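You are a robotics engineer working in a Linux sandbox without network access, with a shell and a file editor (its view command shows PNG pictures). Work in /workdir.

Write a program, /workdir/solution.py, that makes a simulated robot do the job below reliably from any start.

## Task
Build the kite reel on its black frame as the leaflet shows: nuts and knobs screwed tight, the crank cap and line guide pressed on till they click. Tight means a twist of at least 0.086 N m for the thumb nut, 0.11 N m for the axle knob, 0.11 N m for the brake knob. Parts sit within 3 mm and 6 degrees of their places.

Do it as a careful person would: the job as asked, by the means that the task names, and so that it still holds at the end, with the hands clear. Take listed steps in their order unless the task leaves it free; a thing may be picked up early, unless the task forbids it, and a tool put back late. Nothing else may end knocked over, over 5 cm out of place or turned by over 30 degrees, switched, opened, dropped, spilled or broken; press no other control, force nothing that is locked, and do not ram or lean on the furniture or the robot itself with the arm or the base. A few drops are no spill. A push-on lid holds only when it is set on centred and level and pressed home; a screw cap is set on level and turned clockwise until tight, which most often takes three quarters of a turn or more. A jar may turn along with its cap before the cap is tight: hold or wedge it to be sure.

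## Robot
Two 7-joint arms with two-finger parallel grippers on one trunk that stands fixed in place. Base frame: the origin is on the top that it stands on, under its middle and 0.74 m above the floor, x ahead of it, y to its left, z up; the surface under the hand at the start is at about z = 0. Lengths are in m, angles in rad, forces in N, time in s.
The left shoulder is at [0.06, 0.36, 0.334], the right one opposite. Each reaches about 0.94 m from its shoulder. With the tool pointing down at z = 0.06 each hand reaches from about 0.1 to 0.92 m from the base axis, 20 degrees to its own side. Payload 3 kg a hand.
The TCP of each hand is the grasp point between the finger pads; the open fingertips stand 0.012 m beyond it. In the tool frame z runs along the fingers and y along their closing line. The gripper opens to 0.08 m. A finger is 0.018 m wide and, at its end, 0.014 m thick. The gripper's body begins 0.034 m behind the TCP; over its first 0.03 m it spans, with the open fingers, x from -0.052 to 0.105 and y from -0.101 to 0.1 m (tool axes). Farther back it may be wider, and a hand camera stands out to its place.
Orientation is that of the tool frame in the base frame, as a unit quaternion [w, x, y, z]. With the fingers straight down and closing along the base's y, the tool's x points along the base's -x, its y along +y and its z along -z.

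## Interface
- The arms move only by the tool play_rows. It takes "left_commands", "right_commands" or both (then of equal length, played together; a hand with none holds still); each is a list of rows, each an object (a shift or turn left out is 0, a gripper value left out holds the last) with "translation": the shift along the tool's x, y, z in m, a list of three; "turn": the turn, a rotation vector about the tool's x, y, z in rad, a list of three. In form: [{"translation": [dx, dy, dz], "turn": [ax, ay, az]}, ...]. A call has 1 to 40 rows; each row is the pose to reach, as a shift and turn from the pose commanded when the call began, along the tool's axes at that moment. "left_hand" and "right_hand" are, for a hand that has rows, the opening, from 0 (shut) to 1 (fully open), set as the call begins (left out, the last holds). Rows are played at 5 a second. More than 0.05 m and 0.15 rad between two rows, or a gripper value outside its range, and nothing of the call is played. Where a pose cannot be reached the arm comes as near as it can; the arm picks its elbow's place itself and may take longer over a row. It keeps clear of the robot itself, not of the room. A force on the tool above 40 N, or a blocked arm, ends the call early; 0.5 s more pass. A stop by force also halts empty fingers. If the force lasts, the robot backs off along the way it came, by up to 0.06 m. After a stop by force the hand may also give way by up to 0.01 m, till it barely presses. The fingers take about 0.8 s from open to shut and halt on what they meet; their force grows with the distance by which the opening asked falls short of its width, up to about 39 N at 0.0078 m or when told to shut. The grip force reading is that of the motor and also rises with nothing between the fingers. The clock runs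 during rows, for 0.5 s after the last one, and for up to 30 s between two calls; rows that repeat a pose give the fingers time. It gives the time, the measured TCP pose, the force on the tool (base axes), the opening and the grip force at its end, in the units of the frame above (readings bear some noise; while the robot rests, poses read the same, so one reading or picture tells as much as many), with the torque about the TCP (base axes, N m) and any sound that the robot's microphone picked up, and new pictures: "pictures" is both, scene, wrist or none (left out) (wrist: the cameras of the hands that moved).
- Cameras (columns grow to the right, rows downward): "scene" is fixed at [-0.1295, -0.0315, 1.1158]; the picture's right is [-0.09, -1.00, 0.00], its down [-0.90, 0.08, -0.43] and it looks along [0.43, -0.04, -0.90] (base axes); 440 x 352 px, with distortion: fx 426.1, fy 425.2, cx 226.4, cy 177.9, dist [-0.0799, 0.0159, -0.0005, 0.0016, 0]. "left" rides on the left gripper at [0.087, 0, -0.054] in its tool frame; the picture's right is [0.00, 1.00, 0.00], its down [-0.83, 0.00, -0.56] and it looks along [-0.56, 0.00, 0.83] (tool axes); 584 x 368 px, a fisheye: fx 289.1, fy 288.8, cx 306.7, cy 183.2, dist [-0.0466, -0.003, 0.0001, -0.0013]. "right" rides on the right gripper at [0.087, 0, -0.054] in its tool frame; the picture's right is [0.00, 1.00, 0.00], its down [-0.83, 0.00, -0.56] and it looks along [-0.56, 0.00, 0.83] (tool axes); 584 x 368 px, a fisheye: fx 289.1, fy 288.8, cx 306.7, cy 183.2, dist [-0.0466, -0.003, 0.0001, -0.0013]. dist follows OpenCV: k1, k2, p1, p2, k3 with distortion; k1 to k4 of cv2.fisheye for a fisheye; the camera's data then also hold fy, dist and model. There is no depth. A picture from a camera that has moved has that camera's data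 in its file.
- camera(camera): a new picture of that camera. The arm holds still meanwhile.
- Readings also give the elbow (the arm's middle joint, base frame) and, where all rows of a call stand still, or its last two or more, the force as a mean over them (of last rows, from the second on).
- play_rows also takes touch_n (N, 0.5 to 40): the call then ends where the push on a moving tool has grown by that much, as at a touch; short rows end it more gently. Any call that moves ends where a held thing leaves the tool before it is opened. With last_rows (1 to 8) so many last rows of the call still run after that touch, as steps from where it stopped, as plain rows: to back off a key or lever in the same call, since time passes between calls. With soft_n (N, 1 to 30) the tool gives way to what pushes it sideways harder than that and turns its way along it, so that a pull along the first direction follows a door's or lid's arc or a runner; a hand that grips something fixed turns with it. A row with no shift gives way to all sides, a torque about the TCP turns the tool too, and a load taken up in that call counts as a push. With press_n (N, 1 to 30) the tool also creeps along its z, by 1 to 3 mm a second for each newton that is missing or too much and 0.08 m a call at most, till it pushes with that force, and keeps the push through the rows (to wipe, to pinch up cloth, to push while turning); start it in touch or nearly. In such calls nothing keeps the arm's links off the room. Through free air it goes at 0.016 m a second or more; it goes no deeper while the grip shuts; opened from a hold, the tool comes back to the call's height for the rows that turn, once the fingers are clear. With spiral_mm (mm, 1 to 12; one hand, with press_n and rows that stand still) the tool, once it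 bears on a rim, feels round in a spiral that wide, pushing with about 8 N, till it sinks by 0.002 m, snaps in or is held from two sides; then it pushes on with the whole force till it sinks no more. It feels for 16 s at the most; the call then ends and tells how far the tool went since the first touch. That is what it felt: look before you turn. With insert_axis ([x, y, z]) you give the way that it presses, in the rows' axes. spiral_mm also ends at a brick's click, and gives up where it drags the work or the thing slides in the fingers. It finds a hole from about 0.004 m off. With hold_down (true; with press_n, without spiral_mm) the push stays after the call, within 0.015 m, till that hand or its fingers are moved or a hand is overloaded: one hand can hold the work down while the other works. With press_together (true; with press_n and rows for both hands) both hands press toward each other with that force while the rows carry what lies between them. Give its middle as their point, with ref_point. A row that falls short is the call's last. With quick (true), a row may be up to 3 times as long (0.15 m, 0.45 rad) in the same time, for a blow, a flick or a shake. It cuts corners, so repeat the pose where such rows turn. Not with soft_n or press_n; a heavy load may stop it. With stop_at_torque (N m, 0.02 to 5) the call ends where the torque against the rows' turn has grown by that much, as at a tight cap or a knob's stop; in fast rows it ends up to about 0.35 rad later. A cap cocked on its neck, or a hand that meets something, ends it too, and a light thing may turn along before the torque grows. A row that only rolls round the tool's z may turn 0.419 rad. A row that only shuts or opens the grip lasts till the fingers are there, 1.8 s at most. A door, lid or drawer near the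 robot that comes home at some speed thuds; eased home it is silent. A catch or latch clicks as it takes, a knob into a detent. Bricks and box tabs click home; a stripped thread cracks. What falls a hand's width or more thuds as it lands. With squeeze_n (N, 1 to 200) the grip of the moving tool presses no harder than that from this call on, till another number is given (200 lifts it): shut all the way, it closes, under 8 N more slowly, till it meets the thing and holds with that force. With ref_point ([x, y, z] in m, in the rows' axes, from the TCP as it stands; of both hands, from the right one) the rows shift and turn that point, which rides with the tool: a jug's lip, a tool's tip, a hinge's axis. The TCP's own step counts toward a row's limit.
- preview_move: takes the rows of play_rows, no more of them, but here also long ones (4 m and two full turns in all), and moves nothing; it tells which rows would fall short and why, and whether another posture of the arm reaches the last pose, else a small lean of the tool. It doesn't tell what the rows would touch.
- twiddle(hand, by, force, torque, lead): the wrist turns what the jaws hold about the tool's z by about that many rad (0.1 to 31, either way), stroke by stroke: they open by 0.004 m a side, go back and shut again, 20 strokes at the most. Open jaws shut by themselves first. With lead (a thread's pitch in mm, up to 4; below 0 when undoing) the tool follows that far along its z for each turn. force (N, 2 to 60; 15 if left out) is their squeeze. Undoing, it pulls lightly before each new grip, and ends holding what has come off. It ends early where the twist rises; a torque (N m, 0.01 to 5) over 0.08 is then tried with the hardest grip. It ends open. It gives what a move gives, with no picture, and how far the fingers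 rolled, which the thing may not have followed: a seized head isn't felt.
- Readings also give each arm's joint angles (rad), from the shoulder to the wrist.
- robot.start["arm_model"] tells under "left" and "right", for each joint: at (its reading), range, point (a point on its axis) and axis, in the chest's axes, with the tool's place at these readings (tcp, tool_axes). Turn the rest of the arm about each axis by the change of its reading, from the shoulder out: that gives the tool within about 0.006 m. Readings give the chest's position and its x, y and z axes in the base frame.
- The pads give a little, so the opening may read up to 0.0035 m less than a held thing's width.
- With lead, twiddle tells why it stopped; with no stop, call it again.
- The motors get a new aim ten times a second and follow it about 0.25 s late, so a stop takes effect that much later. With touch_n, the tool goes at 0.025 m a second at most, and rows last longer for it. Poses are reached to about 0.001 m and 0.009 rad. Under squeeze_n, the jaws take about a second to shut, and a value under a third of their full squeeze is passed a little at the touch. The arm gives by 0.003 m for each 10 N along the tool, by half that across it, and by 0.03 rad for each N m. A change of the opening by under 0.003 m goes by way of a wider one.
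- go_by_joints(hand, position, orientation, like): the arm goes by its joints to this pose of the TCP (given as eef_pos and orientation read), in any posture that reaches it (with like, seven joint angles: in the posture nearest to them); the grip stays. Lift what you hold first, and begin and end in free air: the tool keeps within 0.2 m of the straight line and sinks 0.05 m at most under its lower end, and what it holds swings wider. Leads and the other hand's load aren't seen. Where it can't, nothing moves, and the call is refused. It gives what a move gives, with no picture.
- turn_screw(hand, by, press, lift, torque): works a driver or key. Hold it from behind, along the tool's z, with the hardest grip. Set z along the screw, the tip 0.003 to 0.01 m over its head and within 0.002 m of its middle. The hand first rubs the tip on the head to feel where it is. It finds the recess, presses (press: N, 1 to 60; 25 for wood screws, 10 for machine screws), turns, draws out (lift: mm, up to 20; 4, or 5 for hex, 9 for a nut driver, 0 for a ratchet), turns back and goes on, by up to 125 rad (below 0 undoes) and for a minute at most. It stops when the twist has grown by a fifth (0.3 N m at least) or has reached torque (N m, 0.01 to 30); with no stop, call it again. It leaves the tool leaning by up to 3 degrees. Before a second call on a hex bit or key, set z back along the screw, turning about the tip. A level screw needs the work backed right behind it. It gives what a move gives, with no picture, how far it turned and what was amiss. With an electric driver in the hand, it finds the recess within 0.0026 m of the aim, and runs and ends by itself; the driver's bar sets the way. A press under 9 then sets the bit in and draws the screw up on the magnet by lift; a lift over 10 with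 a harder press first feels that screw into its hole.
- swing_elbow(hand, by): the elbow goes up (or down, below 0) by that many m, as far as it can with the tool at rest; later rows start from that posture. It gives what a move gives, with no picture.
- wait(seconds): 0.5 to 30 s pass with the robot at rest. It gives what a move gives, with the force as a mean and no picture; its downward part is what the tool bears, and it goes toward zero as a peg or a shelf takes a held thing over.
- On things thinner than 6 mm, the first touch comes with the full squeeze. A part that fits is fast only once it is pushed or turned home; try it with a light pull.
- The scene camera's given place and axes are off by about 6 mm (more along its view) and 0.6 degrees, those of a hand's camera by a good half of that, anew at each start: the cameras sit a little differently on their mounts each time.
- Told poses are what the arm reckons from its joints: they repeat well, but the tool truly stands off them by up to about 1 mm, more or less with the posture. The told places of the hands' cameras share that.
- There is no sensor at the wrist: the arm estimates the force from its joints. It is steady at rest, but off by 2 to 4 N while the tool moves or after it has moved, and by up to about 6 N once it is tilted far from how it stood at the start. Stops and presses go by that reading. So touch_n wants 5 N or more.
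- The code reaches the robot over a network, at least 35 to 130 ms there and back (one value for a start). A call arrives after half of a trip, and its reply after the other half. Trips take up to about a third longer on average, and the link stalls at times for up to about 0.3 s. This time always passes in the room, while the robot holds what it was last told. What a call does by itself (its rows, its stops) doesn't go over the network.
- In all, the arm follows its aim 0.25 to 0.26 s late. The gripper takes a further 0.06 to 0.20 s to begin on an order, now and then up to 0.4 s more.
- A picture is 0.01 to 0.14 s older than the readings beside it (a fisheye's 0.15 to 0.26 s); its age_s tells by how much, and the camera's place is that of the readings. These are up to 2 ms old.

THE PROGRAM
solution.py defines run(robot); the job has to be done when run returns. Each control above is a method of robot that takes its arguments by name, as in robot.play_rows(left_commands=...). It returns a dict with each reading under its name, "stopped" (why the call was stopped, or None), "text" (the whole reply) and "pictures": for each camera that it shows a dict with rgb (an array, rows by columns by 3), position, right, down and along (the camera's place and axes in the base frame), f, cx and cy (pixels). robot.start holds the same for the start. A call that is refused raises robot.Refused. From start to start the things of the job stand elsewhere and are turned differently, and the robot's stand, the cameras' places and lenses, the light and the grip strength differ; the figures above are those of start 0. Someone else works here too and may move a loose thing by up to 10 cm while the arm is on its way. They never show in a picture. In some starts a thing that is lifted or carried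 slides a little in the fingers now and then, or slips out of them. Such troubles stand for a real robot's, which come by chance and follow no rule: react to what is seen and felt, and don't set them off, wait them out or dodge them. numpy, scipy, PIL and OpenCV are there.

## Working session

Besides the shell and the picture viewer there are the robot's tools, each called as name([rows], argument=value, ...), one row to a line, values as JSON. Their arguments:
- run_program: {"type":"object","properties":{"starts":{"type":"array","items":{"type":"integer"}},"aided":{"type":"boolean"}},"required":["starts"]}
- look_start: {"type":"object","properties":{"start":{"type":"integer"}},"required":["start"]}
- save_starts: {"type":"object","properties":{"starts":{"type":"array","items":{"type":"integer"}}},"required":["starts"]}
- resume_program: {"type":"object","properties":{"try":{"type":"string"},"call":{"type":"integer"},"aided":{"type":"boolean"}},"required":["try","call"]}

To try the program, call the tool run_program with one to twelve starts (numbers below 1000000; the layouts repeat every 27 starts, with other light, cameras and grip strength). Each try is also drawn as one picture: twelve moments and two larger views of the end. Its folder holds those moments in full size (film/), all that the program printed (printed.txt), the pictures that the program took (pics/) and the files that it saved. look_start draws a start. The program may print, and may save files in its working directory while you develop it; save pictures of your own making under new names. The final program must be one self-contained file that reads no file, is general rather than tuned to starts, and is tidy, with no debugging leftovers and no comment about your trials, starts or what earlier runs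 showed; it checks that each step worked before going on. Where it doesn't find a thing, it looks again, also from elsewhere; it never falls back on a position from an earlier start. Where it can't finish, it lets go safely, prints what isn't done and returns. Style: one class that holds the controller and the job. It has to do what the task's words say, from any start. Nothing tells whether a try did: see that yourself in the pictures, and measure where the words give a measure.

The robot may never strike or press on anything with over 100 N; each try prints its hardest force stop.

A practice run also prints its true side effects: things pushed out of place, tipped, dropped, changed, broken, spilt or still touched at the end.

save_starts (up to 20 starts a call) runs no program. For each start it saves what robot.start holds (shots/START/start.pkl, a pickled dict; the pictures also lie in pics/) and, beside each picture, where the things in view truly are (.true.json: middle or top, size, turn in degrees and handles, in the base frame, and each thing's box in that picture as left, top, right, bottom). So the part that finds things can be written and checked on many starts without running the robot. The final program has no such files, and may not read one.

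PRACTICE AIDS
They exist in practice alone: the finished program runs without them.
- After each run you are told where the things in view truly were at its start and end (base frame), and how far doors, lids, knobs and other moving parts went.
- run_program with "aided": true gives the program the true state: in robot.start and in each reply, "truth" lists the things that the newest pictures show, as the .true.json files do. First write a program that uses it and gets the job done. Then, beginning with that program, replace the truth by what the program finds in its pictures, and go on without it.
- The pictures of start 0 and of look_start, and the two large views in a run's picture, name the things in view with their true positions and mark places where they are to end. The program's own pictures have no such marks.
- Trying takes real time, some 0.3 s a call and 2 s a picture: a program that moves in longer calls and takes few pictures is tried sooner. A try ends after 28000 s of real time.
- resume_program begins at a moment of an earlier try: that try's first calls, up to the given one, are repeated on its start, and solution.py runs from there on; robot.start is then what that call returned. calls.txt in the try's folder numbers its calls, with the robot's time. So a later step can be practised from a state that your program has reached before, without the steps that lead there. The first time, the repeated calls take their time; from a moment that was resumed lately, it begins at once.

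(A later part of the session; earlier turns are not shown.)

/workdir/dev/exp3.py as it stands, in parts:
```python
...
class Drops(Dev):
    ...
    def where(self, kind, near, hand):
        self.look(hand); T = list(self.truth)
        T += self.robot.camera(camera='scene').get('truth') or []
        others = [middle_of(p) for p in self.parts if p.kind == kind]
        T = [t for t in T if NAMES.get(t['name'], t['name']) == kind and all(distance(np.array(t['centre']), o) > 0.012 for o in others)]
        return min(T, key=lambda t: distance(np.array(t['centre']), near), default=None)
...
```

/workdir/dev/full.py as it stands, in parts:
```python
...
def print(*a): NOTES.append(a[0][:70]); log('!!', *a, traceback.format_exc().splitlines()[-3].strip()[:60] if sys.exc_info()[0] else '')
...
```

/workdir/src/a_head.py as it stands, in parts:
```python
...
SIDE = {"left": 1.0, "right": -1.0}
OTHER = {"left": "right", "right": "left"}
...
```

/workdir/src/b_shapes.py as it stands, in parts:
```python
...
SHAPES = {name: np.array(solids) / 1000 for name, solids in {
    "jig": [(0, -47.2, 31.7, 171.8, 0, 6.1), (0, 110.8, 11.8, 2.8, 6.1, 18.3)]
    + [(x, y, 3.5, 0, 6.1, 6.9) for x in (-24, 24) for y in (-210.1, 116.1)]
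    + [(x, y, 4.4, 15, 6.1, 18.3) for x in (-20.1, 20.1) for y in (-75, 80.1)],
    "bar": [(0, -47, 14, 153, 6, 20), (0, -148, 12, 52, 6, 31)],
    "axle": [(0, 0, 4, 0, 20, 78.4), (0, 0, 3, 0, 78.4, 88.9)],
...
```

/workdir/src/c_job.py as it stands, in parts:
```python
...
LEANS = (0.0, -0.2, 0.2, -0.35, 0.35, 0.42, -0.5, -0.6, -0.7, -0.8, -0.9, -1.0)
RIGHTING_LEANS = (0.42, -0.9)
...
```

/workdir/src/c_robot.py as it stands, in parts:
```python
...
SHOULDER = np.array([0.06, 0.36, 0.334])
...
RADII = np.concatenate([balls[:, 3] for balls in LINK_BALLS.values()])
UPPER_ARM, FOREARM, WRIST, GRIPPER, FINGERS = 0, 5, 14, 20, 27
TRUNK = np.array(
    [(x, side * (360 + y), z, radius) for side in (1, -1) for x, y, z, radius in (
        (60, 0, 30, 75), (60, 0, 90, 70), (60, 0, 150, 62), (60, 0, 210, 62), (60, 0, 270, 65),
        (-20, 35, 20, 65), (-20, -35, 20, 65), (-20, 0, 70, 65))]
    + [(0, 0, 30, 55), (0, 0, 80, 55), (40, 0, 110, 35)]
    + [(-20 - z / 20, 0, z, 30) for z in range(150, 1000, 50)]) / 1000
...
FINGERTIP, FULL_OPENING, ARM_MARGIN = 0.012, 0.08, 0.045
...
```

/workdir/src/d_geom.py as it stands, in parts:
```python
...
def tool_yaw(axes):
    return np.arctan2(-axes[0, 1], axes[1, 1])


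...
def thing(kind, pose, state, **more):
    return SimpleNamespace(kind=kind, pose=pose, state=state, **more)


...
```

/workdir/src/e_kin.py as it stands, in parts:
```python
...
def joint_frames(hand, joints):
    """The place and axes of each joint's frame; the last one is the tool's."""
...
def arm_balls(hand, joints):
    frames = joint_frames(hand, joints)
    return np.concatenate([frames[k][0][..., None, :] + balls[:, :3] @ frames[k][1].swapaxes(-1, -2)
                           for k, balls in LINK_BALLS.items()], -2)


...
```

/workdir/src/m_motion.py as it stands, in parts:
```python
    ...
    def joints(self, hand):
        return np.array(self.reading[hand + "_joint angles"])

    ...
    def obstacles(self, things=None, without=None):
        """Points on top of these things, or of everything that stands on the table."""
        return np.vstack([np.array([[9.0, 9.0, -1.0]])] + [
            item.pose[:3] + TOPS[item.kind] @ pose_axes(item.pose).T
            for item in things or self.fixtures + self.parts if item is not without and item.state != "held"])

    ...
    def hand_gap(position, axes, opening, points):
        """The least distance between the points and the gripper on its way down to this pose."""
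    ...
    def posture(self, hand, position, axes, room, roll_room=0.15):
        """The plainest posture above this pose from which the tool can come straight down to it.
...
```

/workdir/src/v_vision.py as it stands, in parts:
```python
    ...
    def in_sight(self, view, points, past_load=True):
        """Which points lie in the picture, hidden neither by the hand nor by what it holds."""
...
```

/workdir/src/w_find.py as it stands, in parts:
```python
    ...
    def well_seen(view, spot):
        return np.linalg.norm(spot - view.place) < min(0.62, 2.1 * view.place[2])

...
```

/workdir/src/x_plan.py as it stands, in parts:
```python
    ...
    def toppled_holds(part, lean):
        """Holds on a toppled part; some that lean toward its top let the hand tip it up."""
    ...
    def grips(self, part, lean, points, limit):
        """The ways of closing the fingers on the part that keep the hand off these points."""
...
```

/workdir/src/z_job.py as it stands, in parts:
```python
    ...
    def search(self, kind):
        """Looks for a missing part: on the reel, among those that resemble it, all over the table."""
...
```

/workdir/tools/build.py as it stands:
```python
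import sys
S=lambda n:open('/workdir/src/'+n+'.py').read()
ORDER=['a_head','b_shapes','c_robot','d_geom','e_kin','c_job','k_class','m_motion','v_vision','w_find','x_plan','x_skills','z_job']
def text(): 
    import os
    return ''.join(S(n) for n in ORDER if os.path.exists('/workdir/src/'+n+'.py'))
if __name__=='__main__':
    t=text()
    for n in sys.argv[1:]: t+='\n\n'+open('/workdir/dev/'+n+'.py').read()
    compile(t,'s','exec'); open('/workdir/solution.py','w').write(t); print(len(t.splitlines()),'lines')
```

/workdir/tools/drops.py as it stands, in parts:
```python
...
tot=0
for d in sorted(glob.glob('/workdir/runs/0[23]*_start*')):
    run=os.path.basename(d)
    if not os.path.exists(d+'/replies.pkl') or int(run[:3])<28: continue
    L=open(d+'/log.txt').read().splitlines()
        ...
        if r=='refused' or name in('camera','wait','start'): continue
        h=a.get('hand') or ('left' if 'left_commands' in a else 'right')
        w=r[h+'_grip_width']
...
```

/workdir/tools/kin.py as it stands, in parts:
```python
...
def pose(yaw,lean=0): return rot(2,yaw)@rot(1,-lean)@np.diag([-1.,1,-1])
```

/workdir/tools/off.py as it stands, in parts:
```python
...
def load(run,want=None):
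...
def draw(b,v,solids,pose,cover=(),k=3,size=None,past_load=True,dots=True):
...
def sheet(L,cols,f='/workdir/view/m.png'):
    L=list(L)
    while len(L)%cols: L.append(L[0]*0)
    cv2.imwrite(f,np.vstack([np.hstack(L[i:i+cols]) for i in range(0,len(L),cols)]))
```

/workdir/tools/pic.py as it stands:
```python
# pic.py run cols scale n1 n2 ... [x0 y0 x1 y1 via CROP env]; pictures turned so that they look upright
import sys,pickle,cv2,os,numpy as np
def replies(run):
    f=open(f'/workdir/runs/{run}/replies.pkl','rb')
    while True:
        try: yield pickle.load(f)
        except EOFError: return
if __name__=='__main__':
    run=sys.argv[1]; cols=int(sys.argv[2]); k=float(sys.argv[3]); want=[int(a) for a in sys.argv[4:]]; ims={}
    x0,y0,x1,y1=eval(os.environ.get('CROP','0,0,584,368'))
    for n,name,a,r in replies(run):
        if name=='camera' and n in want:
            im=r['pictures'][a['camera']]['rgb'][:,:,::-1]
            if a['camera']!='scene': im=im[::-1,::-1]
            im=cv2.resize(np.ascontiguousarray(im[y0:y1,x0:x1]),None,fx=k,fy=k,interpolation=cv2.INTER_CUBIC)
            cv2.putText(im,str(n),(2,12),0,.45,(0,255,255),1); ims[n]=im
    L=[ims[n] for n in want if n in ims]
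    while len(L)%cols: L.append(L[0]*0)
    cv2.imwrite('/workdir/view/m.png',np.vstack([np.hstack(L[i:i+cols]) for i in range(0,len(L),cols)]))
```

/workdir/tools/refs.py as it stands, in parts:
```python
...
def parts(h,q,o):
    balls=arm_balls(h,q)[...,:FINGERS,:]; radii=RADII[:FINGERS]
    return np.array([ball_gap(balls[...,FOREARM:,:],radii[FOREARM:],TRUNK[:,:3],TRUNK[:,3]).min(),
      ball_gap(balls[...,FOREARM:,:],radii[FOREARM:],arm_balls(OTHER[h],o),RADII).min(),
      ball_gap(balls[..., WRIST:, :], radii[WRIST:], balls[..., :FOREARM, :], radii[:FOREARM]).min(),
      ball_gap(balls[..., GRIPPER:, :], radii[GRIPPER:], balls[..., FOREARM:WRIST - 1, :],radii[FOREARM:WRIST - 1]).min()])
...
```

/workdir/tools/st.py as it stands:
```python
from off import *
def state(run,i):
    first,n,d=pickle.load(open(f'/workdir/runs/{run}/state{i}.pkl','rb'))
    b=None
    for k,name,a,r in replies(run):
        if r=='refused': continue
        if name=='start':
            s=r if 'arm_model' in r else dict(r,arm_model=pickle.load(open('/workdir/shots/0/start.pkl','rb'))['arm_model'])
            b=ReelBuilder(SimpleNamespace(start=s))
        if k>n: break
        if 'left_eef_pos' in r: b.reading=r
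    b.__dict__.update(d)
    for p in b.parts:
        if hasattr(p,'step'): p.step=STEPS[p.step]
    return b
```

```bash
cd /workdir/tools; cat > hits.py <<'E'
from off import *
import glob, os, re
H=[];OK=[]
for d in sorted(glob.glob('/workdir/runs/0[23]*_start*')):
    run=os.path.basename(d)
    if not os.path.exists(d+'/replies.pkl') or int(run[:3])<25: continue
    for n,name,a,r in replies(run):
        if r=='refused' or name in('camera','wait','start') or 'left_joint angles' not in r: continue
        h=a.get('hand') or ('left' if 'left_commands' in a else 'right')
        m=re.search(r'would meet (the [a-z\' ]+|itself)',r['text'])
        rec=(run,n,h,np.array(r[h+'_joint angles']),np.array(r[OTHER[h]+'_joint angles']),m and m.group(1),name)
        (H if m else OK).append(rec)
pickle.dump((H,OK),open('/workdir/tools/hits.pkl','wb')); print(len(H),len(OK))
E
OMP_NUM_THREADS=1 python3 hits.py; cat > hits2.py <<'E'
from off import *
H,OK=pickle.load(open('hits.pkl','rb'))
def near(h,j,oj):
    B=arm_balls(h,j); C=np.vstack([TRUNK[:,:3],arm_balls(OTHER[h],oj)]); S=np.r_[TRUNK[:,3],RADII+ARM_MARGIN]
    D=np.linalg.norm(B[:,None]-C,axis=-1)-RADII[:,None]-S; D[:FOREARM]=9; 
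    F=D[FINGERS:].min(); D[FINGERS:]=9
    T=D[:,:len(TRUNK)]; A=D[:,len(TRUNK):]
    i,k=np.unravel_index(T.argmin(),T.shape); i2,k2=np.unravel_index(A.argmin(),A.shape)
    return f'trunk {T.min()*1000:.0f} ball {i} vs {k} z{B[i,2]*1000:.0f} | arm {A.min()*1000:.0f} {i2} vs {k2} | fing {F*1000:.0f}'
for run,n,h,j,oj,why,name in H:
    p,a=joint_frames(h,j)[6]
    print(run,n,h[0],why[4:9],(p*1000).round(),round(np.degrees(tool_yaw(a))),round(np.degrees(np.arccos(-a[2,2]))),near(h,j,oj))
E
OMP_NUM_THREADS=1 python3 hits2.py
```

```text
56 31286
027_start14 1250 l robot [285. 190.  79.] 0 0 trunk 94 ball 14 vs 4 z286 | arm 374 19 vs 0 | fing 171
027_start14 1251 l robot [285. 190.  79.] 0 0 trunk 94 ball 14 vs 4 z286 | arm 374 19 vs 0 | fing 171
027_start14 1253 l robot [285. 190.  79.] 0 0 trunk 94 ball 14 vs 4 z286 | arm 374 19 vs 0 | fing 171
027_start14 1254 l robot [285. 190.  79.] 0 0 trunk 94 ball 14 vs 4 z286 | arm 374 19 vs 0 | fing 171
027_start14 1256 l robot [285. 190.  80.] 0 0 trunk 94 ball 14 vs 4 z287 | arm 374 19 vs 0 | fing 171
027_start14 1257 l robot [285. 190.  77.] 0 0 trunk 92 ball 14 vs 4 z284 | arm 375 19 vs 0 | fing 170
027_start2 1419 r robot [ 317. -459.  156.] -165 0 trunk 70 ball 13 vs 12 z363 | arm 600 13 vs 1 | fing 173
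028_start11 1084 l robot [  64. -237.  101.] -90 11 trunk 22 ball 22 vs 10 z170 | arm 15 16 vs 0 | fing 36
028_start11 1099 l robot [  64. -236.  101.] -90 11 trunk 23 ball 22 vs 10 z169 | arm 15 16 vs 0 | fing 36
028_start11 1114 l robot [  64. -236.  102.] -90 11 trunk 23 ball 22 vs 10 z170 | arm 15 16 vs 0 | fing 36
028_start11 1123 l robot [  65. -237.  161.] -120 24 trunk 34 ball 22 vs 11 z227 | arm 9 18 vs 0 | fing 31
028_start15 1586 l robot [ 171. -246.   20.] -120 0 trunk -3 ball 6 vs 26 z494 | arm 16 15 vs 0 | fing 55
029_start1 358 r robot [204. 298. 105.] 150 0 trunk 42 ball 22 vs 2 z172 | arm 9 15 vs 1 | fing 64
029_start1 362 r robot [203. 298. 106.] 150 0 trunk 41 ball 22 vs 2 z173 | arm 7 15 vs 1 | fing 63
029_start1 366 r robot [204. 298. 106.] 150 0 trunk 42 ball 22 vs 2 z173 | arm 9 15 vs 1 | fing 64
030_start1 133 r robot [200. 301. 105.] 150 0 trunk 38 ball 22 vs 2 z172 | arm 4 15 vs 0 | fing 59
030_start1 137 r robot [200. 301. 105.] 150 0 trunk 38 ball 22 vs 2 z172 | arm 5 15 vs 0 | fing 59
030_start1 141 r robot [200. 300. 105.] 150 0 trunk 38 ball 22 vs 2 z172 | arm 4 15 vs 1 | fing 60
031_start118 1232 l robot [ 184. -304.   93.] -120 20 trunk 35 ball 20 vs 10 z154 | arm 39 16 vs 0 | fing 31
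031_start118 1246 l robot [ 186. -304.  100.] -150 11 trunk 36 ball 22 vs 10 z168 | arm 28 16 vs 0 | fing 47
031_start118 1260 l robot [ 184. -303.   92.] -120 20 trunk 36 ball 20 vs 10 z153 | arm 40 16 vs 0 | fing 31
031_start118 1274 l robot [ 184. -304.  101.] -150 11 trunk 35 ball 22 vs 10 z169 | arm 27 16 vs 0 | fing 46
031_start118 1288 l robot [ 190. -305.  100.] -180 11 trunk 39 ball 22 vs 10 z168 | arm 28 16 vs 1 | fing 42
031_start118 1475 r robot [125. 166.  88.] 30 0 trunk 39 ball 24 vs 2 z153 | arm 38 15 vs 1 | fing 82
031_start118 1777 l other [ 357. -419.  169.] -60 11 trunk 147 ball 20 vs 12 z233 | arm 66 14 vs 0 | fing 152
032_start67 305 l robot [ 206. -264.  104.] 0 0 trunk 30 ball 25 vs 10 z160 | arm 20 15 vs 0 | fing 67
032_start67 1587 r robot [ 365. -411.  170.] 60 40 trunk 80 ball 13 vs 12 z348 | arm 630 24 vs 1 | fing 194
033_start101 613 l robot [ 248. -298.  101.] 15 0 trunk 29 ball 25 vs 10 z158 | arm 46 14 vs 0 | fing 106
033_start101 993 l robot [ 249. -297.  102.] 15 0 trunk 30 ball 25 vs 10 z158 | arm 46 14 vs 0 | fing 107
033_start101 1014 l robot [ 249. -298.  111.] -90 0 trunk 39 ball 20 vs 10 z177 | arm 36 19 vs 0 | fing 80
033_start101 1036 l robot [ 249. -297.  102.] 15 0 trunk 29 ball 25 vs 10 z157 | arm 46 14 vs 0 | fing 107
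033_start101 1717 r robot [156. 261.  99.] 135 11 trunk 36 ball 22 vs 2 z167 | arm 26 16 vs 1 | fing 49
033_start101 1744 r robot [157. 262.  95.] 165 20 trunk 43 ball 20 vs 2 z156 | arm 17 13 vs 0 | fing 36
033_start101 2034 r robot [107. 216. 109.] 107 0 trunk 15 ball 10 vs 25 z440 | arm 0 15 vs 1 | fing 63
033_start101 2044 r robot [107. 216. 108.] 107 0 trunk 15 ball 10 vs 25 z440 | arm 0 15 vs 1 | fing 63
033_start126 265 r robot [ 65. 240.  99.] 105 20 trunk 15 ball 12 vs 22 z307 | arm 36 16 vs 1 | fing 28
033_start126 275 r robot [ 65. 240.  99.] 105 20 trunk 16 ball 12 vs 22 z307 | arm 36 16 vs 1 | fing 28
033_start126 285 r robot [ 65. 240.  98.] 105 20 trunk 17 ball 12 vs 22 z306 | arm 36 16 vs 1 | fing 28
033_start126 291 r robot [ 69. 239. 167.] -30 51 trunk 25 ball 24 vs 3 z208 | arm 10 24 vs 1 | fing 20
033_start126 303 r robot [ 66. 240.  98.] 105 20 trunk 16 ball 12 vs 22 z306 | arm 36 16 vs 1 | fing 28
033_start126 309 r robot [ 69. 238. 168.] -30 52 trunk 25 ball 24 vs 3 z208 | arm 10 24 vs 1 | fing 21
033_start126 321 r robot [ 65. 240.  98.] 105 20 trunk 15 ball 12 vs 22 z307 | arm 37 16 vs 1 | fing 28
033_start126 327 r robot [ 69. 239. 168.] -30 51 trunk 25 ball 24 vs 3 z208 | arm 9 24 vs 1 | fing 20
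033_start76 1014 l other [ 274. -395.  172.] -2 0 trunk 49 ball 25 vs 11 z228 | arm 46 25 vs 1 | fing 126
033_start76 1049 l other [ 274. -395.  172.] -32 0 trunk 59 ball 25 vs 11 z228 | arm 40 25 vs 0 | fing 123
033_start76 1075 l other [ 274. -394.  171.] -76 0 trunk 57 ball 20 vs 12 z237 | arm 32 19 vs 1 | fing 105
033_start76 1101 l other [ 274. -394.  172.] 107 0 trunk 59 ball 24 vs 12 z237 | arm 33 18 vs 1 | fing 106
033_start76 1127 l other [ 274. -394.  172.] -135 0 trunk 67 ball 20 vs 12 z238 | arm 29 19 vs 0 | fing 109
033_start76 1153 l other [ 273. -395.  172.] -106 0 trunk 49 ball 20 vs 12 z237 | arm 24 19 vs 0 | fing 103
033_start76 1179 l other [ 273. -394.  172.] 151 0 trunk 100 ball 22 vs 12 z239 | arm 46 14 vs 0 | fing 124
033_start76 1205 l other [ 273. -394.  172.] -165 0 trunk 99 ball 20 vs 12 z237 | arm 48 14 vs 0 | fing 118
033_start91 1227 l robot [ 186. -300.   92.] -120 20 trunk 40 ball 20 vs 10 z153 | arm 44 16 vs 0 | fing 35
033_start91 1241 l robot [ 186. -300.  100.] -150 11 trunk 38 ball 22 vs 10 z168 | arm 31 16 vs 0 | fing 50
033_start91 1255 l robot [ 185. -301.   93.] -120 20 trunk 39 ball 20 vs 10 z154 | arm 43 16 vs 0 | fing 33
033_start91 1269 l robot [ 189. -300.   98.] -180 11 trunk 40 ball 22 vs 10 z166 | arm 29 16 vs 1 | fing 42
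033_start91 1461 r robot [123. 166.  88.] 30 0 trunk 39 ball 24 vs 2 z153 | arm 41 15 vs 1 | fing 81
```

```bash
cd /workdir/tools; cat > hits3.py <<'E'
from off import *
H,OK=pickle.load(open('hits.pkl','rb'))
def feat(h,j):
    p,a=joint_frames(h,j)[6]; B=arm_balls(h,j)
    out=[]
    for side in (OTHER[h],):
        c=SHOULDER*[1,SIDE[side],0]
        d=np.linalg.norm(B[WRIST:FINGERS,:2]-c[:2],axis=1)-RADII[WRIST:FINGERS]
        z=B[WRIST:FINGERS,2]
        low=np.where(z<0.2,d,9); i=low.argmin()
        ang=np.degrees(np.arctan2((B[WRIST+i,1]-c[1])*-SIDE[side],B[WRIST+i,0]-c[0]))
        return low[i],i+WRIST,z[i],ang,p,round(np.degrees(tool_yaw(a))),round(np.degrees(np.arccos(-a[2,2])))
seen=set()
for tag,S in (('HIT',H),('ok',OK)):
    R=[]
    for run,n,h,j,oj,why,name in S:
        if why and 'robot' not in why: continue
        if abs(joint_frames(h,j)[6][0][1]-SIDE[OTHER[h]]*.36)>.3: continue
        f=feat(h,j)
        if f[0]<0.115:
            key=(tag,run,round(f[0],2),round(f[2]/.03),f[1])
            if key not in seen: seen.add(key); R.append((f[0],tag,run,n,h[0],f))
    for r in sorted(R,key=lambda r:r[0])[:45]:
        f=r[5]; print(r[1:5],f'd {f[0]*1000:.0f} ball {f[1]} z {f[2]*1000:.0f} ang {f[3]:.0f}',(f[4]*1000).round(),f[5:])
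E
OMP_NUM_THREADS=1 python3 hits3.py
```

```text
('HIT', '028_start11', 1084, 'l') d 83 ball 22 z 170 ang 88 [  64. -237.  101.] (-90, 11)
('HIT', '033_start126', 265, 'r') d 89 ball 22 z 166 ang 87 [ 65. 240.  99.] (105, 20)
('HIT', '033_start101', 613, 'l') d 91 ball 25 z 158 ang 21 [ 248. -298.  101.] (15, 0)
('HIT', '032_start67', 305, 'l') d 91 ball 25 z 160 ang 59 [ 206. -264.  104.] (0, 0)
('HIT', '031_start118', 1232, 'l') d 97 ball 20 z 154 ang 56 [ 184. -304.   93.] (-120, 20)
('HIT', '033_start101', 1717, 'r') d 97 ball 22 z 167 ang 46 [156. 261.  99.] (135, 11)
('HIT', '031_start118', 1246, 'l') d 97 ball 22 z 168 ang 24 [ 186. -304.  100.] (-150, 11)
('HIT', '030_start1', 133, 'r') d 98 ball 22 z 172 ang 22 [200. 301. 105.] (150, 0)
('HIT', '033_start101', 1014, 'l') d 98 ball 20 z 177 ang 28 [ 249. -298.  111.] (-90, 0)
('HIT', '033_start91', 1241, 'l') d 99 ball 22 z 168 ang 25 [ 186. -300.  100.] (-150, 11)
('HIT', '031_start118', 1475, 'r') d 101 ball 24 z 153 ang 77 [125. 166.  88.] (30, 0)
('HIT', '033_start91', 1461, 'r') d 101 ball 24 z 153 ang 78 [123. 166.  88.] (30, 0)
('HIT', '033_start91', 1227, 'l') d 102 ball 20 z 153 ang 56 [ 186. -300.   92.] (-120, 20)
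('HIT', '029_start1', 358, 'r') d 103 ball 22 z 172 ang 23 [204. 298. 105.] (150, 0)
('HIT', '028_start15', 1586, 'l') d 105 ball 22 z 87 ang 45 [ 171. -246.   20.] (-120, 0)
('HIT', '033_start101', 1744, 'r') d 105 ball 20 z 156 ang 15 [157. 262.  95.] (165, 20)
('ok', '028_start11', 1078, 'l') d 83 ball 22 z 173 ang 88 [  65. -237.  105.] (-90, 11)
('ok', '033_start126', 259, 'r') d 89 ball 22 z 169 ang 86 [ 66. 241. 102.] (105, 20)
('ok', '033_start56', 196, 'r') d 90 ball 24 z 184 ang 90 [ 95. 173. 119.] (30, 0)
('ok', '033_start101', 612, 'l') d 91 ball 25 z 162 ang 21 [ 248. -298.  106.] (15, 0)
('ok', '032_start67', 308, 'l') d 91 ball 25 z 165 ang 59 [ 205. -265.  109.] (0, 0)
('ok', '027_start2', 1175, 'r') d 92 ball 24 z 185 ang 88 [ 98. 171. 120.] (30, 0)
('ok', '031_start118', 1240, 'l') d 97 ball 22 z 178 ang 24 [ 185. -304.  110.] (-150, 11)
('ok', '033_start101', 1711, 'r') d 97 ball 22 z 170 ang 46 [156. 261. 102.] (135, 11)
('ok', '031_start118', 1226, 'l') d 98 ball 20 z 171 ang 56 [ 184. -303.  110.] (-120, 20)
('ok', '031_start118', 1241, 'l') d 98 ball 22 z 196 ang 24 [ 186. -303.  128.] (-150, 11)
('ok', '033_start91', 1235, 'l') d 98 ball 22 z 177 ang 26 [ 185. -300.  109.] (-150, 12)
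('ok', '033_start101', 2028, 'r') d 99 ball 22 z 196 ang 72 [107. 215. 129.] (107, 0)
('ok', '033_start91', 1236, 'l') d 100 ball 22 z 197 ang 26 [ 187. -300.  129.] (-150, 11)
('ok', '033_start80', 1950, 'r') d 102 ball 24 z 91 ang 52 [175. 188.  26.] (25, 0)
('ok', '033_start80', 1943, 'r') d 102 ball 24 z 134 ang 51 [176. 189.  69.] (25, 0)
('ok', '033_start91', 1221, 'l') d 103 ball 20 z 170 ang 56 [ 187. -299.  109.] (-120, 20)
('ok', '033_start80', 1937, 'r') d 103 ball 24 z 195 ang 51 [177. 189. 130.] (25, 0)
('ok', '033_start80', 1938, 'r') d 103 ball 24 z 159 ang 51 [177. 188.  94.] (25, 0)
('ok', '028_start15', 1577, 'l') d 105 ball 22 z 119 ang 45 [ 170. -246.   52.] (-120, 0)
('ok', '030_start15', 712, 'l') d 105 ball 22 z 119 ang 45 [ 170. -246.   52.] (-120, 0)
('ok', '033_start101', 1739, 'r') d 105 ball 20 z 182 ang 15 [157. 261. 121.] (165, 20)
('ok', '030_start15', 707, 'l') d 105 ball 22 z 199 ang 45 [ 171. -246.  132.] (-120, 0)
('ok', '028_start11', 1703, 'r') d 106 ball 22 z 110 ang 87 [ 67. 213.  42.] (120, 11)
('ok', '033_start101', 1738, 'r') d 106 ball 20 z 161 ang 15 [158. 261. 101.] (165, 20)
('ok', '028_start11', 1714, 'r') d 107 ball 22 z 84 ang 87 [ 68. 213.  16.] (120, 11)
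('ok', '028_start11', 1697, 'r') d 108 ball 22 z 170 ang 87 [ 67. 212. 102.] (120, 11)
('ok', '033_start56', 195, 'r') d 108 ball 24 z 184 ang 101 [ 68. 158. 119.] (30, 0)
('ok', '027_start2', 1173, 'r') d 108 ball 24 z 166 ang 99 [ 72. 157. 101.] (30, 0)
('ok', '033_start56', 194, 'r') d 109 ball 24 z 165 ang 101 [ 68. 157. 100.] (30, 0)
('ok', '033_start56', 200, 'r') d 109 ball 24 z 105 ang 101 [ 68. 157.  40.] (30, 0)
('ok', '028_start15', 1567, 'l') d 109 ball 22 z 197 ang 45 [ 173. -243.  130.] (-120, 0)
('ok', '027_start2', 1179, 'r') d 109 ball 24 z 105 ang 100 [ 71. 157.  39.] (30, 0)
('ok', '028_start15', 1391, 'r') d 109 ball 24 z 106 ang 104 [ 86. 184.  41.] (60, 0)
('ok', '030_start15', 681, 'r') d 109 ball 24 z 105 ang 104 [ 86. 184.  40.] (60, 0)
('ok', '030_start15', 677, 'r') d 110 ball 24 z 106 ang 104 [ 86. 183.  40.] (60, 0)
('ok', '027_start2', 1185, 'r') d 110 ball 24 z 105 ang 98 [ 74. 155.  40.] (30, 0)
('ok', '030_start15', 671, 'r') d 110 ball 24 z 166 ang 104 [ 85. 183. 101.] (60, 0)
('ok', '028_start15', 968, 'l') d 110 ball 22 z 174 ang 101 [  27. -199.  107.] (-75, 0)
('ok', '028_start15', 1394, 'r') d 111 ball 24 z 104 ang 104 [ 85. 182.  40.] (60, 0)
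('ok', '033_start56', 203, 'r') d 111 ball 24 z 105 ang 99 [ 73. 154.  40.] (30, 0)
('ok', '030_start15', 502, 'l') d 111 ball 22 z 84 ang 101 [  28. -199.   17.] (-75, 0)
('ok', '028_start15', 1385, 'r') d 111 ball 24 z 166 ang 104 [ 84. 183. 101.] (60, 0)
('ok', '028_start15', 974, 'l') d 111 ball 22 z 113 ang 101 [  27. -198.   46.] (-75, 0)
('ok', '030_start15', 492, 'l') d 111 ball 22 z 172 ang 101 [  27. -198.  105.] (-75, 0)
('ok', '028_start15', 980, 'l') d 111 ball 22 z 85 ang 101 [  28. -198.   18.] (-75, 0)
```

```bash
cd /workdir/tools; cat > t2.py <<'E'
from off import *
H,OK=pickle.load(open('hits.pkl','rb'))
for run,n,h,j,oj,why,name in H:
    if 'other' in why: print(run,n,j,oj,[(joint_frames(OTHER[h],oj)[k][0]*1000).round() for k in (3,4,6)],[(joint_frames(h,j)[k][0]*1000).round() for k in (3,4,6)])
print()
for run,n,h,j,oj,why,name in OK:
    if run=='033_start76' and 1004<n<1015: print(n,name,h,j,(joint_frames(h,j)[6][0]*1000).round())
seen=set()
for run,n,h,j,oj,why,name in OK:
    p=joint_frames(h,j)[6][0]
    if p[1]*SIDE[h]<-0.33 and p[2]<.2:
        k=(run,round(p[0]/.04),round(p[1]/.04))
        if k not in seen: seen.add(k); print(run,n,h,(p*1000).round(),j[:6],oj[:4])
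E
OMP_NUM_THREADS=1 python3 t2.py; grep -E " pick|!!|put aside" ../runs/028_start11/log.txt | cut -c1-130 | sed -n 8,30p
```

```text
031_start118 1777 [ 0.82  1.32  1.05  0.77 -1.1   1.24  0.46] [-1.13 -0.3   0.02  2.2   0.01  1.24 -0.3 ] [array([  55., -345.,  660.]), array([ 230., -694.,  615.]), array([ 270., -773.,  408.])] [array([224.,  80., 373.]), array([ 331., -297.,  357.]), array([ 357., -419.,  169.])]
033_start76 1014 [ 0.87  1.18  0.92  0.92 -0.85  1.35  1.53] [-0.23 -0.15 -1.18  1.9   0.01  1.24 -0.3 ] [array([  28., -431.,  651.]), array([  99., -816.,  626.]), array([ 144., -910.,  427.])] [array([211.,  80., 408.]), array([ 274., -307.,  379.]), array([ 274., -395.,  172.])]
033_start76 1049 [ 0.86  1.2   0.95  0.91 -0.88  1.37  1.01] [-0.23 -0.14 -1.18  1.9   0.01  1.24 -0.3 ] [array([  30., -431.,  651.]), array([ 100., -817.,  626.]), array([ 145., -911.,  427.])] [array([212.,  80., 405.]), array([ 275., -307.,  379.]), array([ 274., -395.,  172.])]
033_start76 1075 [ 0.83  1.23  1.03  0.92 -0.96  1.39  0.26] [-0.23 -0.14 -1.18  1.9   0.01  1.24 -0.3 ] [array([  29., -431.,  651.]), array([  99., -817.,  626.]), array([ 144., -910.,  426.])] [array([218.,  82., 401.]), array([ 276., -306.,  378.]), array([ 274., -394.,  171.])]
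033_start76 1101 [ 0.84  1.21  0.99  0.91 -0.92  1.38 -2.83] [-0.23 -0.14 -1.18  1.9   0.01  1.24 -0.3 ] [array([  29., -431.,  651.]), array([  99., -817.,  626.]), array([ 144., -910.,  426.])] [array([215.,  81., 403.]), array([ 275., -306.,  379.]), array([ 274., -394.,  172.])]
033_start76 1127 [ 0.86  1.19  0.94  0.92 -0.87  1.36 -0.79] [-0.23 -0.14 -1.17  1.9   0.01  1.23 -0.3 ] [array([  29., -431.,  651.]), array([  99., -816.,  626.]), array([ 144., -910.,  427.])] [array([213.,  81., 407.]), array([ 274., -306.,  379.]), array([ 274., -394.,  172.])]
033_start76 1153 [ 0.83  1.25  1.08  0.9  -1.01  1.41 -0.24] [-0.23 -0.14 -1.17  1.91  0.01  1.24 -0.3 ] [array([  29., -431.,  651.]), array([  99., -816.,  625.]), array([ 144., -910.,  426.])] [array([218.,  81., 396.]), array([ 276., -307.,  379.]), array([ 273., -395.,  172.])]
033_start76 1179 [ 0.86  1.2   0.96  0.91 -0.9   1.37 -2.06] [-0.23 -0.14 -1.17  1.91  0.01  1.23 -0.3 ] [array([  29., -431.,  651.]), array([  99., -816.,  625.]), array([ 144., -910.,  426.])] [array([213.,  80., 405.]), array([ 274., -307.,  379.]), array([ 273., -394.,  172.])]
033_start76 1205 [ 0.83  1.23  1.04  0.92 -0.96  1.39 -1.28] [-0.23 -0.14 -1.17  1.91  0.01  1.24 -0.3 ] [array([  29., -431.,  651.]), array([  99., -816.,  625.]), array([ 144., -909.,  426.])] [array([218.,  82., 400.]), array([ 276., -306.,  379.]), array([ 273., -394.,  172.])]

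1005 play_rows left [ 0.53 -0.01  0.04  2.82 -0.01  0.33 -2.08] [370. 161. 105.]
1006 go_by_joints right [-0.65 -0.23 -0.6   2.05  0.01  1.24 -0.3 ] [ 216. -845.  423.]
1007 go_by_joints right [-0.22 -0.14 -1.18  1.9   0.01  1.24 -0.3 ] [ 144. -910.  427.]
1008 play_rows left [ 0.54 -0.23  0.04  2.82  0.01  0.55 -2.1 ] [370. 160. 170.]
1009 go_by_joints left [ 0.9   0.39  0.04  1.87  0.    0.88 -0.39] [ 433. -152.  209.]
1010 play_rows left [ 0.99  0.51  0.03  1.68  0.01  0.95 -0.05] [ 418. -213.  207.]
1011 play_rows left [1.08 0.64 0.   1.48 0.02 1.02 0.28] [ 392. -270.  199.]
1012 play_rows left [ 1.18  0.76 -0.03  1.3   0.04  1.09  0.61] [ 359. -320.  192.]
1013 play_rows left [ 1.27  0.89 -0.06  1.11  0.06  1.15  0.95] [ 315. -366.  182.]
027_start14 161 right [360. 379. 169.] [ 0.94  1.17  0.6   0.74 -0.57  1.34] [-2.03  0.14  0.63  1.9 ]
027_start14 165 right [360. 381.  43.] [ 0.99  1.38  0.53  0.65 -0.57  1.2 ] [-2.03  0.14  0.63  1.9 ]
028_start11 591 left [ 360. -360.  169.] [ 1.18  0.96  0.    1.   -0.    1.18] [-1.1 -0.3  0.   2.2]
028_start11 594 left [ 386. -374.  119.] [ 1.15  1.22  0.01  0.66 -0.01  1.26] [-1.1 -0.3  0.   2.2]
028_start11 683 left [ 305. -336.   71.] [ 1.22  0.92  0.01  1.34 -0.02  0.88] [ 0.25 -0.17 -1.64  1.9 ]
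028_start11 1188 left [ 339. -360.  170.] [ 1.19  0.92  0.02  1.08 -0.02  1.15] [-0.02 -0.13 -1.38  1.9 ]
028_start11 1432 left [ 300. -380.  170.] [ 1.28  0.95 -0.03  1.02  0.03  1.18] [-0.11 -0.14 -1.29  1.9 ]
028_start11 1435 left [ 349. -380.   75.] [ 1.21  1.2  -0.03  0.81  0.03  1.14] [-0.11 -0.14 -1.29  1.9 ]
028_start11 1438 left [ 300. -380.   75.] [ 1.27  1.08 -0.02  1.03  0.02  1.03] [-0.11 -0.14 -1.29  1.9 ]
028_start11 1443 left [ 299. -381.  171.] [ 1.27  0.95 -0.02  1.03  0.02  1.17] [-0.11 -0.14 -1.29  1.9 ]
028_start11 1462 left [ 297. -330.   74.] [ 1.17  0.89  0.09  1.39 -0.09  0.87] [ 0.25 -0.17 -1.64  1.9 ]
028_start24 1198 left [ 378. -338.  169.] [ 1.15  0.89 -0.01  1.13  0.    1.13] [-1.74  0.14  0.34  1.9 ]
028_start24 1353 right [301. 366. 170.] [ 0.79  1.05  0.8   1.12 -0.71  1.24] [-0.04 -0.13 -1.37  1.9 ]
028_start24 1356 right [351. 366.  89.] [ 0.83  1.21  0.7   0.96 -0.72  1.18] [-0.04 -0.13 -1.36  1.9 ]
029_start1 294 left [ 321. -351.   71.] [ 1.2   1.    0.03  1.2  -0.03  0.95] [ 0.16 -0.15 -1.56  1.9 ]
029_start24 429 left [ 378. -337.  170.] [ 1.15  0.89 -0.01  1.13  0.01  1.13] [-2.37  0.13  0.96  1.9 ]
029_start24 447 right [331. 364. 170.] [ 1.15  0.93  0.1   1.07 -0.09  1.15] [-0.04 -0.13 -1.37  1.9 ]
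029_start24 484 left [ 303. -388.  170.] [ 1.26  1.   -0.    0.94  0.    1.21] [-0.15 -0.14 -1.25  1.9 ]
030_start1 209 left [ 335. -340.   71.] [ 1.17  0.98  0.03  1.24 -0.03  0.93] [ 0.12 -0.18 -1.51  1.91]
030_start1 218 left [ 276. -331.   46.] [ 1.24  0.92  0.04  1.42 -0.04  0.8 ] [ 0.12 -0.18 -1.51  1.91]
030_start14 868 right [303. 337. 169.] [ 1.03  0.79  0.28  1.34 -0.23  1.04] [ 0.09 -0.14 -1.49  1.9 ]
030_start24 118 right [300. 364. 170.] [ 0.84  0.99  0.68  1.14 -0.6   1.2 ] [-0.05 -0.14 -1.36  1.9 ]
030_start24 120 right [299. 365.  89.] [ 0.87  1.11  0.63  1.13 -0.64  1.09] [-0.05 -0.14 -1.35  1.9 ]
030_start24 452 left [ 378. -336.  171.] [ 1.13  0.88  0.02  1.15 -0.02  1.11] [-1.11 -0.3   0.01  2.2 ]
031_start118 385 right [354. 360. 171.] [ 1.17  0.94  0.03  1.03 -0.03  1.17] [-0.04 -0.13 -1.37  1.9 ]
031_start118 388 right [403. 361.  82.] [ 1.11  1.22  0.03  0.76 -0.03  1.16] [-0.04 -0.13 -1.37  1.9 ]
031_start118 438 left [ 348. -332.  183.] [ 1.23  0.73 -0.05  1.4  -0.04  0.91] [-0.28 -0.14 -1.13  1.9 ]
031_start118 439 left [ 345. -360.  182.] [ 1.23  0.81 -0.04  1.27 -0.05  0.94] [-0.28 -0.14 -1.13  1.9 ]
031_start118 440 left [ 338. -386.  178.] [ 1.24  0.9  -0.02  1.13 -0.07  0.97] [-0.28 -0.14 -1.13  1.9 ]
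031_start118 442 left [ 316. -429.  169.] [ 1.01  1.16  0.61  0.81 -0.72  1.15] [-0.28 -0.14 -1.13  1.9 ]
031_start118 1718 left [ 381. -459.  170.] [ 1.11  1.08  0.14  1.02 -0.07  0.46] [-1.13 -0.3   0.03  2.2 ]
031_start118 1719 left [ 380. -459.  111.] [ 1.11  1.2   0.15  0.96 -0.09  0.4 ] [-1.13 -0.3   0.03  2.2 ]
031_start118 1721 left [ 367. -411.   75.] [ 1.08  1.06  0.14  1.32 -0.07  0.17] [-1.13 -0.3   0.03  2.2 ]
031_start118 1724 left [ 380. -460.   77.] [ 1.12  1.29  0.14  0.87 -0.08  0.39] [-1.13 -0.3   0.03  2.2 ]
031_start118 1753 left [ 388. -402.  119.] [ 0.91  1.06  0.38  1.13 -0.35  0.67] [-1.13 -0.3   0.03  2.2 ]
031_start118 1778 left [ 399. -378.  169.] [ 1.14  0.95  0.01  1.09 -0.03  0.92] [-1.13 -0.3   0.02  2.2 ]
031_start118 1830 left [ 424. -394.  130.] [ 1.15  1.26 -0.02  0.61 -0.11  1.11] [-1.11 -0.3   0.01  2.2 ]
031_start118 2452 left [ 436. -345.   76.] [ 1.04  1.14 -0.04  0.96  0.45  1.01] [-1.1  -0.3   0.01  2.21]
033_start56 524 left [ 375. -352.  176.] [ 1.05  0.8   0.15  1.34 -0.19  0.81] [-0.35 -0.14 -1.06  1.9 ]
033_start56 525 left [ 359. -405.  173.] [ 1.1   0.94  0.17  1.12 -0.25  0.82] [-0.35 -0.14 -1.06  1.9 ]
033_start56 526 left [ 336. -448.  170.] [ 1.15  1.08  0.19  0.9  -0.3   0.84] [-0.35 -0.14 -1.06  1.9 ]
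033_start76 1013 left [ 315. -366.  182.] [ 1.27  0.89 -0.06  1.11  0.06  1.15] [-0.23 -0.15 -1.18  1.9 ]
033_start80 1917 right [333. 331. 170.] [ 1.03  0.8   0.24  1.3  -0.2   1.06] [ 0.08 -0.14 -1.48  1.9 ]
033_start91 416 right [355. 360. 170.] [ 1.16  0.95  0.03  1.02 -0.03  1.18] [-0.03 -0.14 -1.38  1.9 ]
033_start91 419 right [405. 360.  81.] [ 1.11  1.23  0.03  0.74 -0.03  1.18] [-0.03 -0.14 -1.38  1.9 ]
033_start91 473 left [ 350. -332.  181.] [ 1.23  0.73 -0.06  1.4  -0.03  0.91] [-0.29 -0.14 -1.11  1.9 ]
033_start91 474 left [ 346. -361.  179.] [ 1.24  0.82 -0.04  1.25 -0.05  0.94] [-0.29 -0.14 -1.11  1.9 ]
033_start91 475 left [ 338. -387.  177.] [ 1.24  0.91 -0.03  1.12 -0.06  0.98] [-0.29 -0.14 -1.11  1.9 ]
033_start91 477 left [ 319. -429.  170.] [ 1.04  1.16  0.53  0.79 -0.63  1.14] [-0.29 -0.14 -1.11  1.9 ]
 pick bearing [88.87 75.47  0.    0.  ] right yaw -105 lean 0.0 open 0.036 #267 t362 r291
    fit pick [277, 281] [ 0.2  -0.53 -0.95  0.  ] 0.76
!! Trying again: the bearing slid in the fingers. File "solution.py", line 1135, in check_grip
 put aside #301 t404 r323
 pick bearing [ 440.     40.      0.   1831.79] left yaw 0 lean 0.0 open 0.036 #326 t441 r352
    fit pick [334, 338] [-0.19  0.1   0.65  0.  ] 0.72
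 pick spool [443.88 380.03  -0.     0.  ] left yaw 15 lean 0.0 open 0.029 #421 t543 r436
    fit pick [429, 433] [0.07 0.29 0.43 0.  ] 0.92
 pick crank flange [ 403.02 -362.77    0.   6180.  ] right yaw -15 lean 0.0 open 0.048 #484 t614 r485
    fit pick [492, 496] [-0.19 -0.42 -0.89 13.44] 0.87
 pick bearing [ 196.98 -441.89    0.      0.  ] left yaw 30 lean -0.5 open 0.036 #525 t665 r545
!! Trying again: the left arm finds no way to its goal. File "solution.py", line 1060, in approach
 pick bearing [ 196.98 -441.89    0.      0.  ] left yaw 30 lean -0.5 open 0.036 #533 t690 r565
!! Trying again: the left arm finds no way to its goal. File "solution.py", line 1060, in approach
 pick bearing [ 196.98 -441.89    0.      0.  ] right yaw -30 lean -0.8 open 0.029 #538 t710 r582
    fit pick [547, 551] [-0.69 -0.2  -1.62  0.  ] 0.86
 put aside #558 t742 r602
 pick bearing [ 360.   -360.      0.      0.44] left yaw -30 lean 0.0 open 0.036 #587 t790 r641
    fit pick [596, 600] [-0.43  0.53  0.78  0.  ] 0.74
 pick thumb nut [ 261.84 -310.2     0.      0.  ] left yaw -30 lean 0.0 open 0.033 #675 t892 r727
    fit pick [685, 689] [0.   0.05 0.92 0.  ] 0.69
 pick thumb nut [ 414.75 -184.     -0.      0.  ] left yaw 120 lean 0.0 open 0.033 #917 t1257 r1176
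    fit pick [925, 929] [0.45 0.1  1.2  0.  ] 0.73
```

```bash
cd /workdir/tools; cat > t3.py <<'E'
from st import *
b=state('033_start73',0)
print([(f.kind,f.pose[:4]) for f in b.fixtures],b.wall)
print([(p.kind,(p.pose[:2]*1000).round()) for p in b.parts])
b.parts=[p for p in b.parts if p.kind!='spacer']
p=thing('spacer',np.array([.45867,-.03748,.0109,np.radians(116),np.pi/2,0]),'loose',trust=np.inf); b.parts.append(p)
pts=b.obstacles(without=p); room=cKDTree(b.obstacles())
for lean in RIGHTING_LEANS+LEANS:
    G=list(b.grips(p,lean,pts,np.inf))
    print(lean,[(round(np.degrees(tool_yaw(g.axes))),round(g.gap*1000),[bool(b.posture(h,p.pose[:3]+g.reach,g.axes,room)) for h in SIDE]) for g in G])
for axes,reach,width,cost,tip in b.toppled_holds(p,0.0): print(round(np.degrees(tool_yaw(axes))),round(width*1000),round(b.hand_gap(p.pose[:3]+reach,axes,width+.007,pts)*1000,1),end=' | ')
_,V=load('033_start73',lambda n:275<n<745)
L=[]
for n,v in V.items():
    P=np.array([.464,-.034,.01])
    if b.in_sight(v,P[None])[0] and b.well_seen(v,P): print(n,end=' '); L.append(draw(b,v,SHAPES['spacer'],p.pose,size=(240,240),dots=False))
sheet(L[:20],5)
E
OMP_NUM_THREADS=1 python3 t3.py
```

```text
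[('jig', array([ 0.33, -0.01,  0.  , -0.  ])), ('bar', array([ 0.33, -0.01,  0.  , -0.  ])), ('axle', array([ 0.33, -0.01,  0.  , -0.  ])), ('brake post', array([ 0.33, -0.01,  0.  , -0.  ])), ('socket', array([ 0.33, -0.01,  0.  , -0.  ])), ('stand', array([ 0.23,  0.1 ,  0.  , -0.13])), ('leaflet', array([ 0.48,  0.01,  0.  , -0.03]))] 0.7780000000000008
[('spool', array([381., 503.])), ('crank grip', array([362., 350.])), ('studded flange', array([348., 219.])), ('brake knob', array([ 504., -392.])), ('thumb nut', array([ 191., -521.])), ('axle knob', array([195., -78.])), ('thumb nut', array([200.,  -1.])), ('bearing', array([ 404., -187.])), ('spacer', array([389., -85.])), ('crank cap', array([95., 27.])), ('crank flange', array([ 353., -316.])), ('thumb nut', array([ 240., -141.])), ('line guide', array([ 183., -167.])), ('bearing', array([221., 179.]))]
0.42 []
-0.9 []
0.0 []
-0.2 []
0.2 []
-0.35 []
0.35 []
0.42 []
-0.5 []
-0.6 []
-0.7 []
-0.8 []
-0.9 []
-1.0 []
-154 22 -21.9 | -139 24 -30.6 | -124 24 -32.9 | -109 22 -32.6 | -94 19 -30.2 | -79 15 -31.4 | -64 10 -32.7 | -49 15 -31.6 | -34 19 -23.3 | -19 22 -13.1 | -4 24 -10.8 | 11 24 -10.8 | 26 22 -21.9 | 41 24 -30.6 | 56 24 -32.9 | 71 22 -32.6 | 86 19 -30.2 | 101 15 -31.4 | 116 10 -32.7 | 131 15 -31.6 | 146 19 -23.3 | 161 22 -13.1 | 176 24 -12.1 | -169 24 -13.3 | 280 286 303 315 330 333 336 350 369 375 390 402 436 445 451 454 465 468 471 474 483 489 504 516 543 549 567 573 576 587 596 606 612 627 639 648 673 691 697 700 712 718 721 730 736 742 
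```

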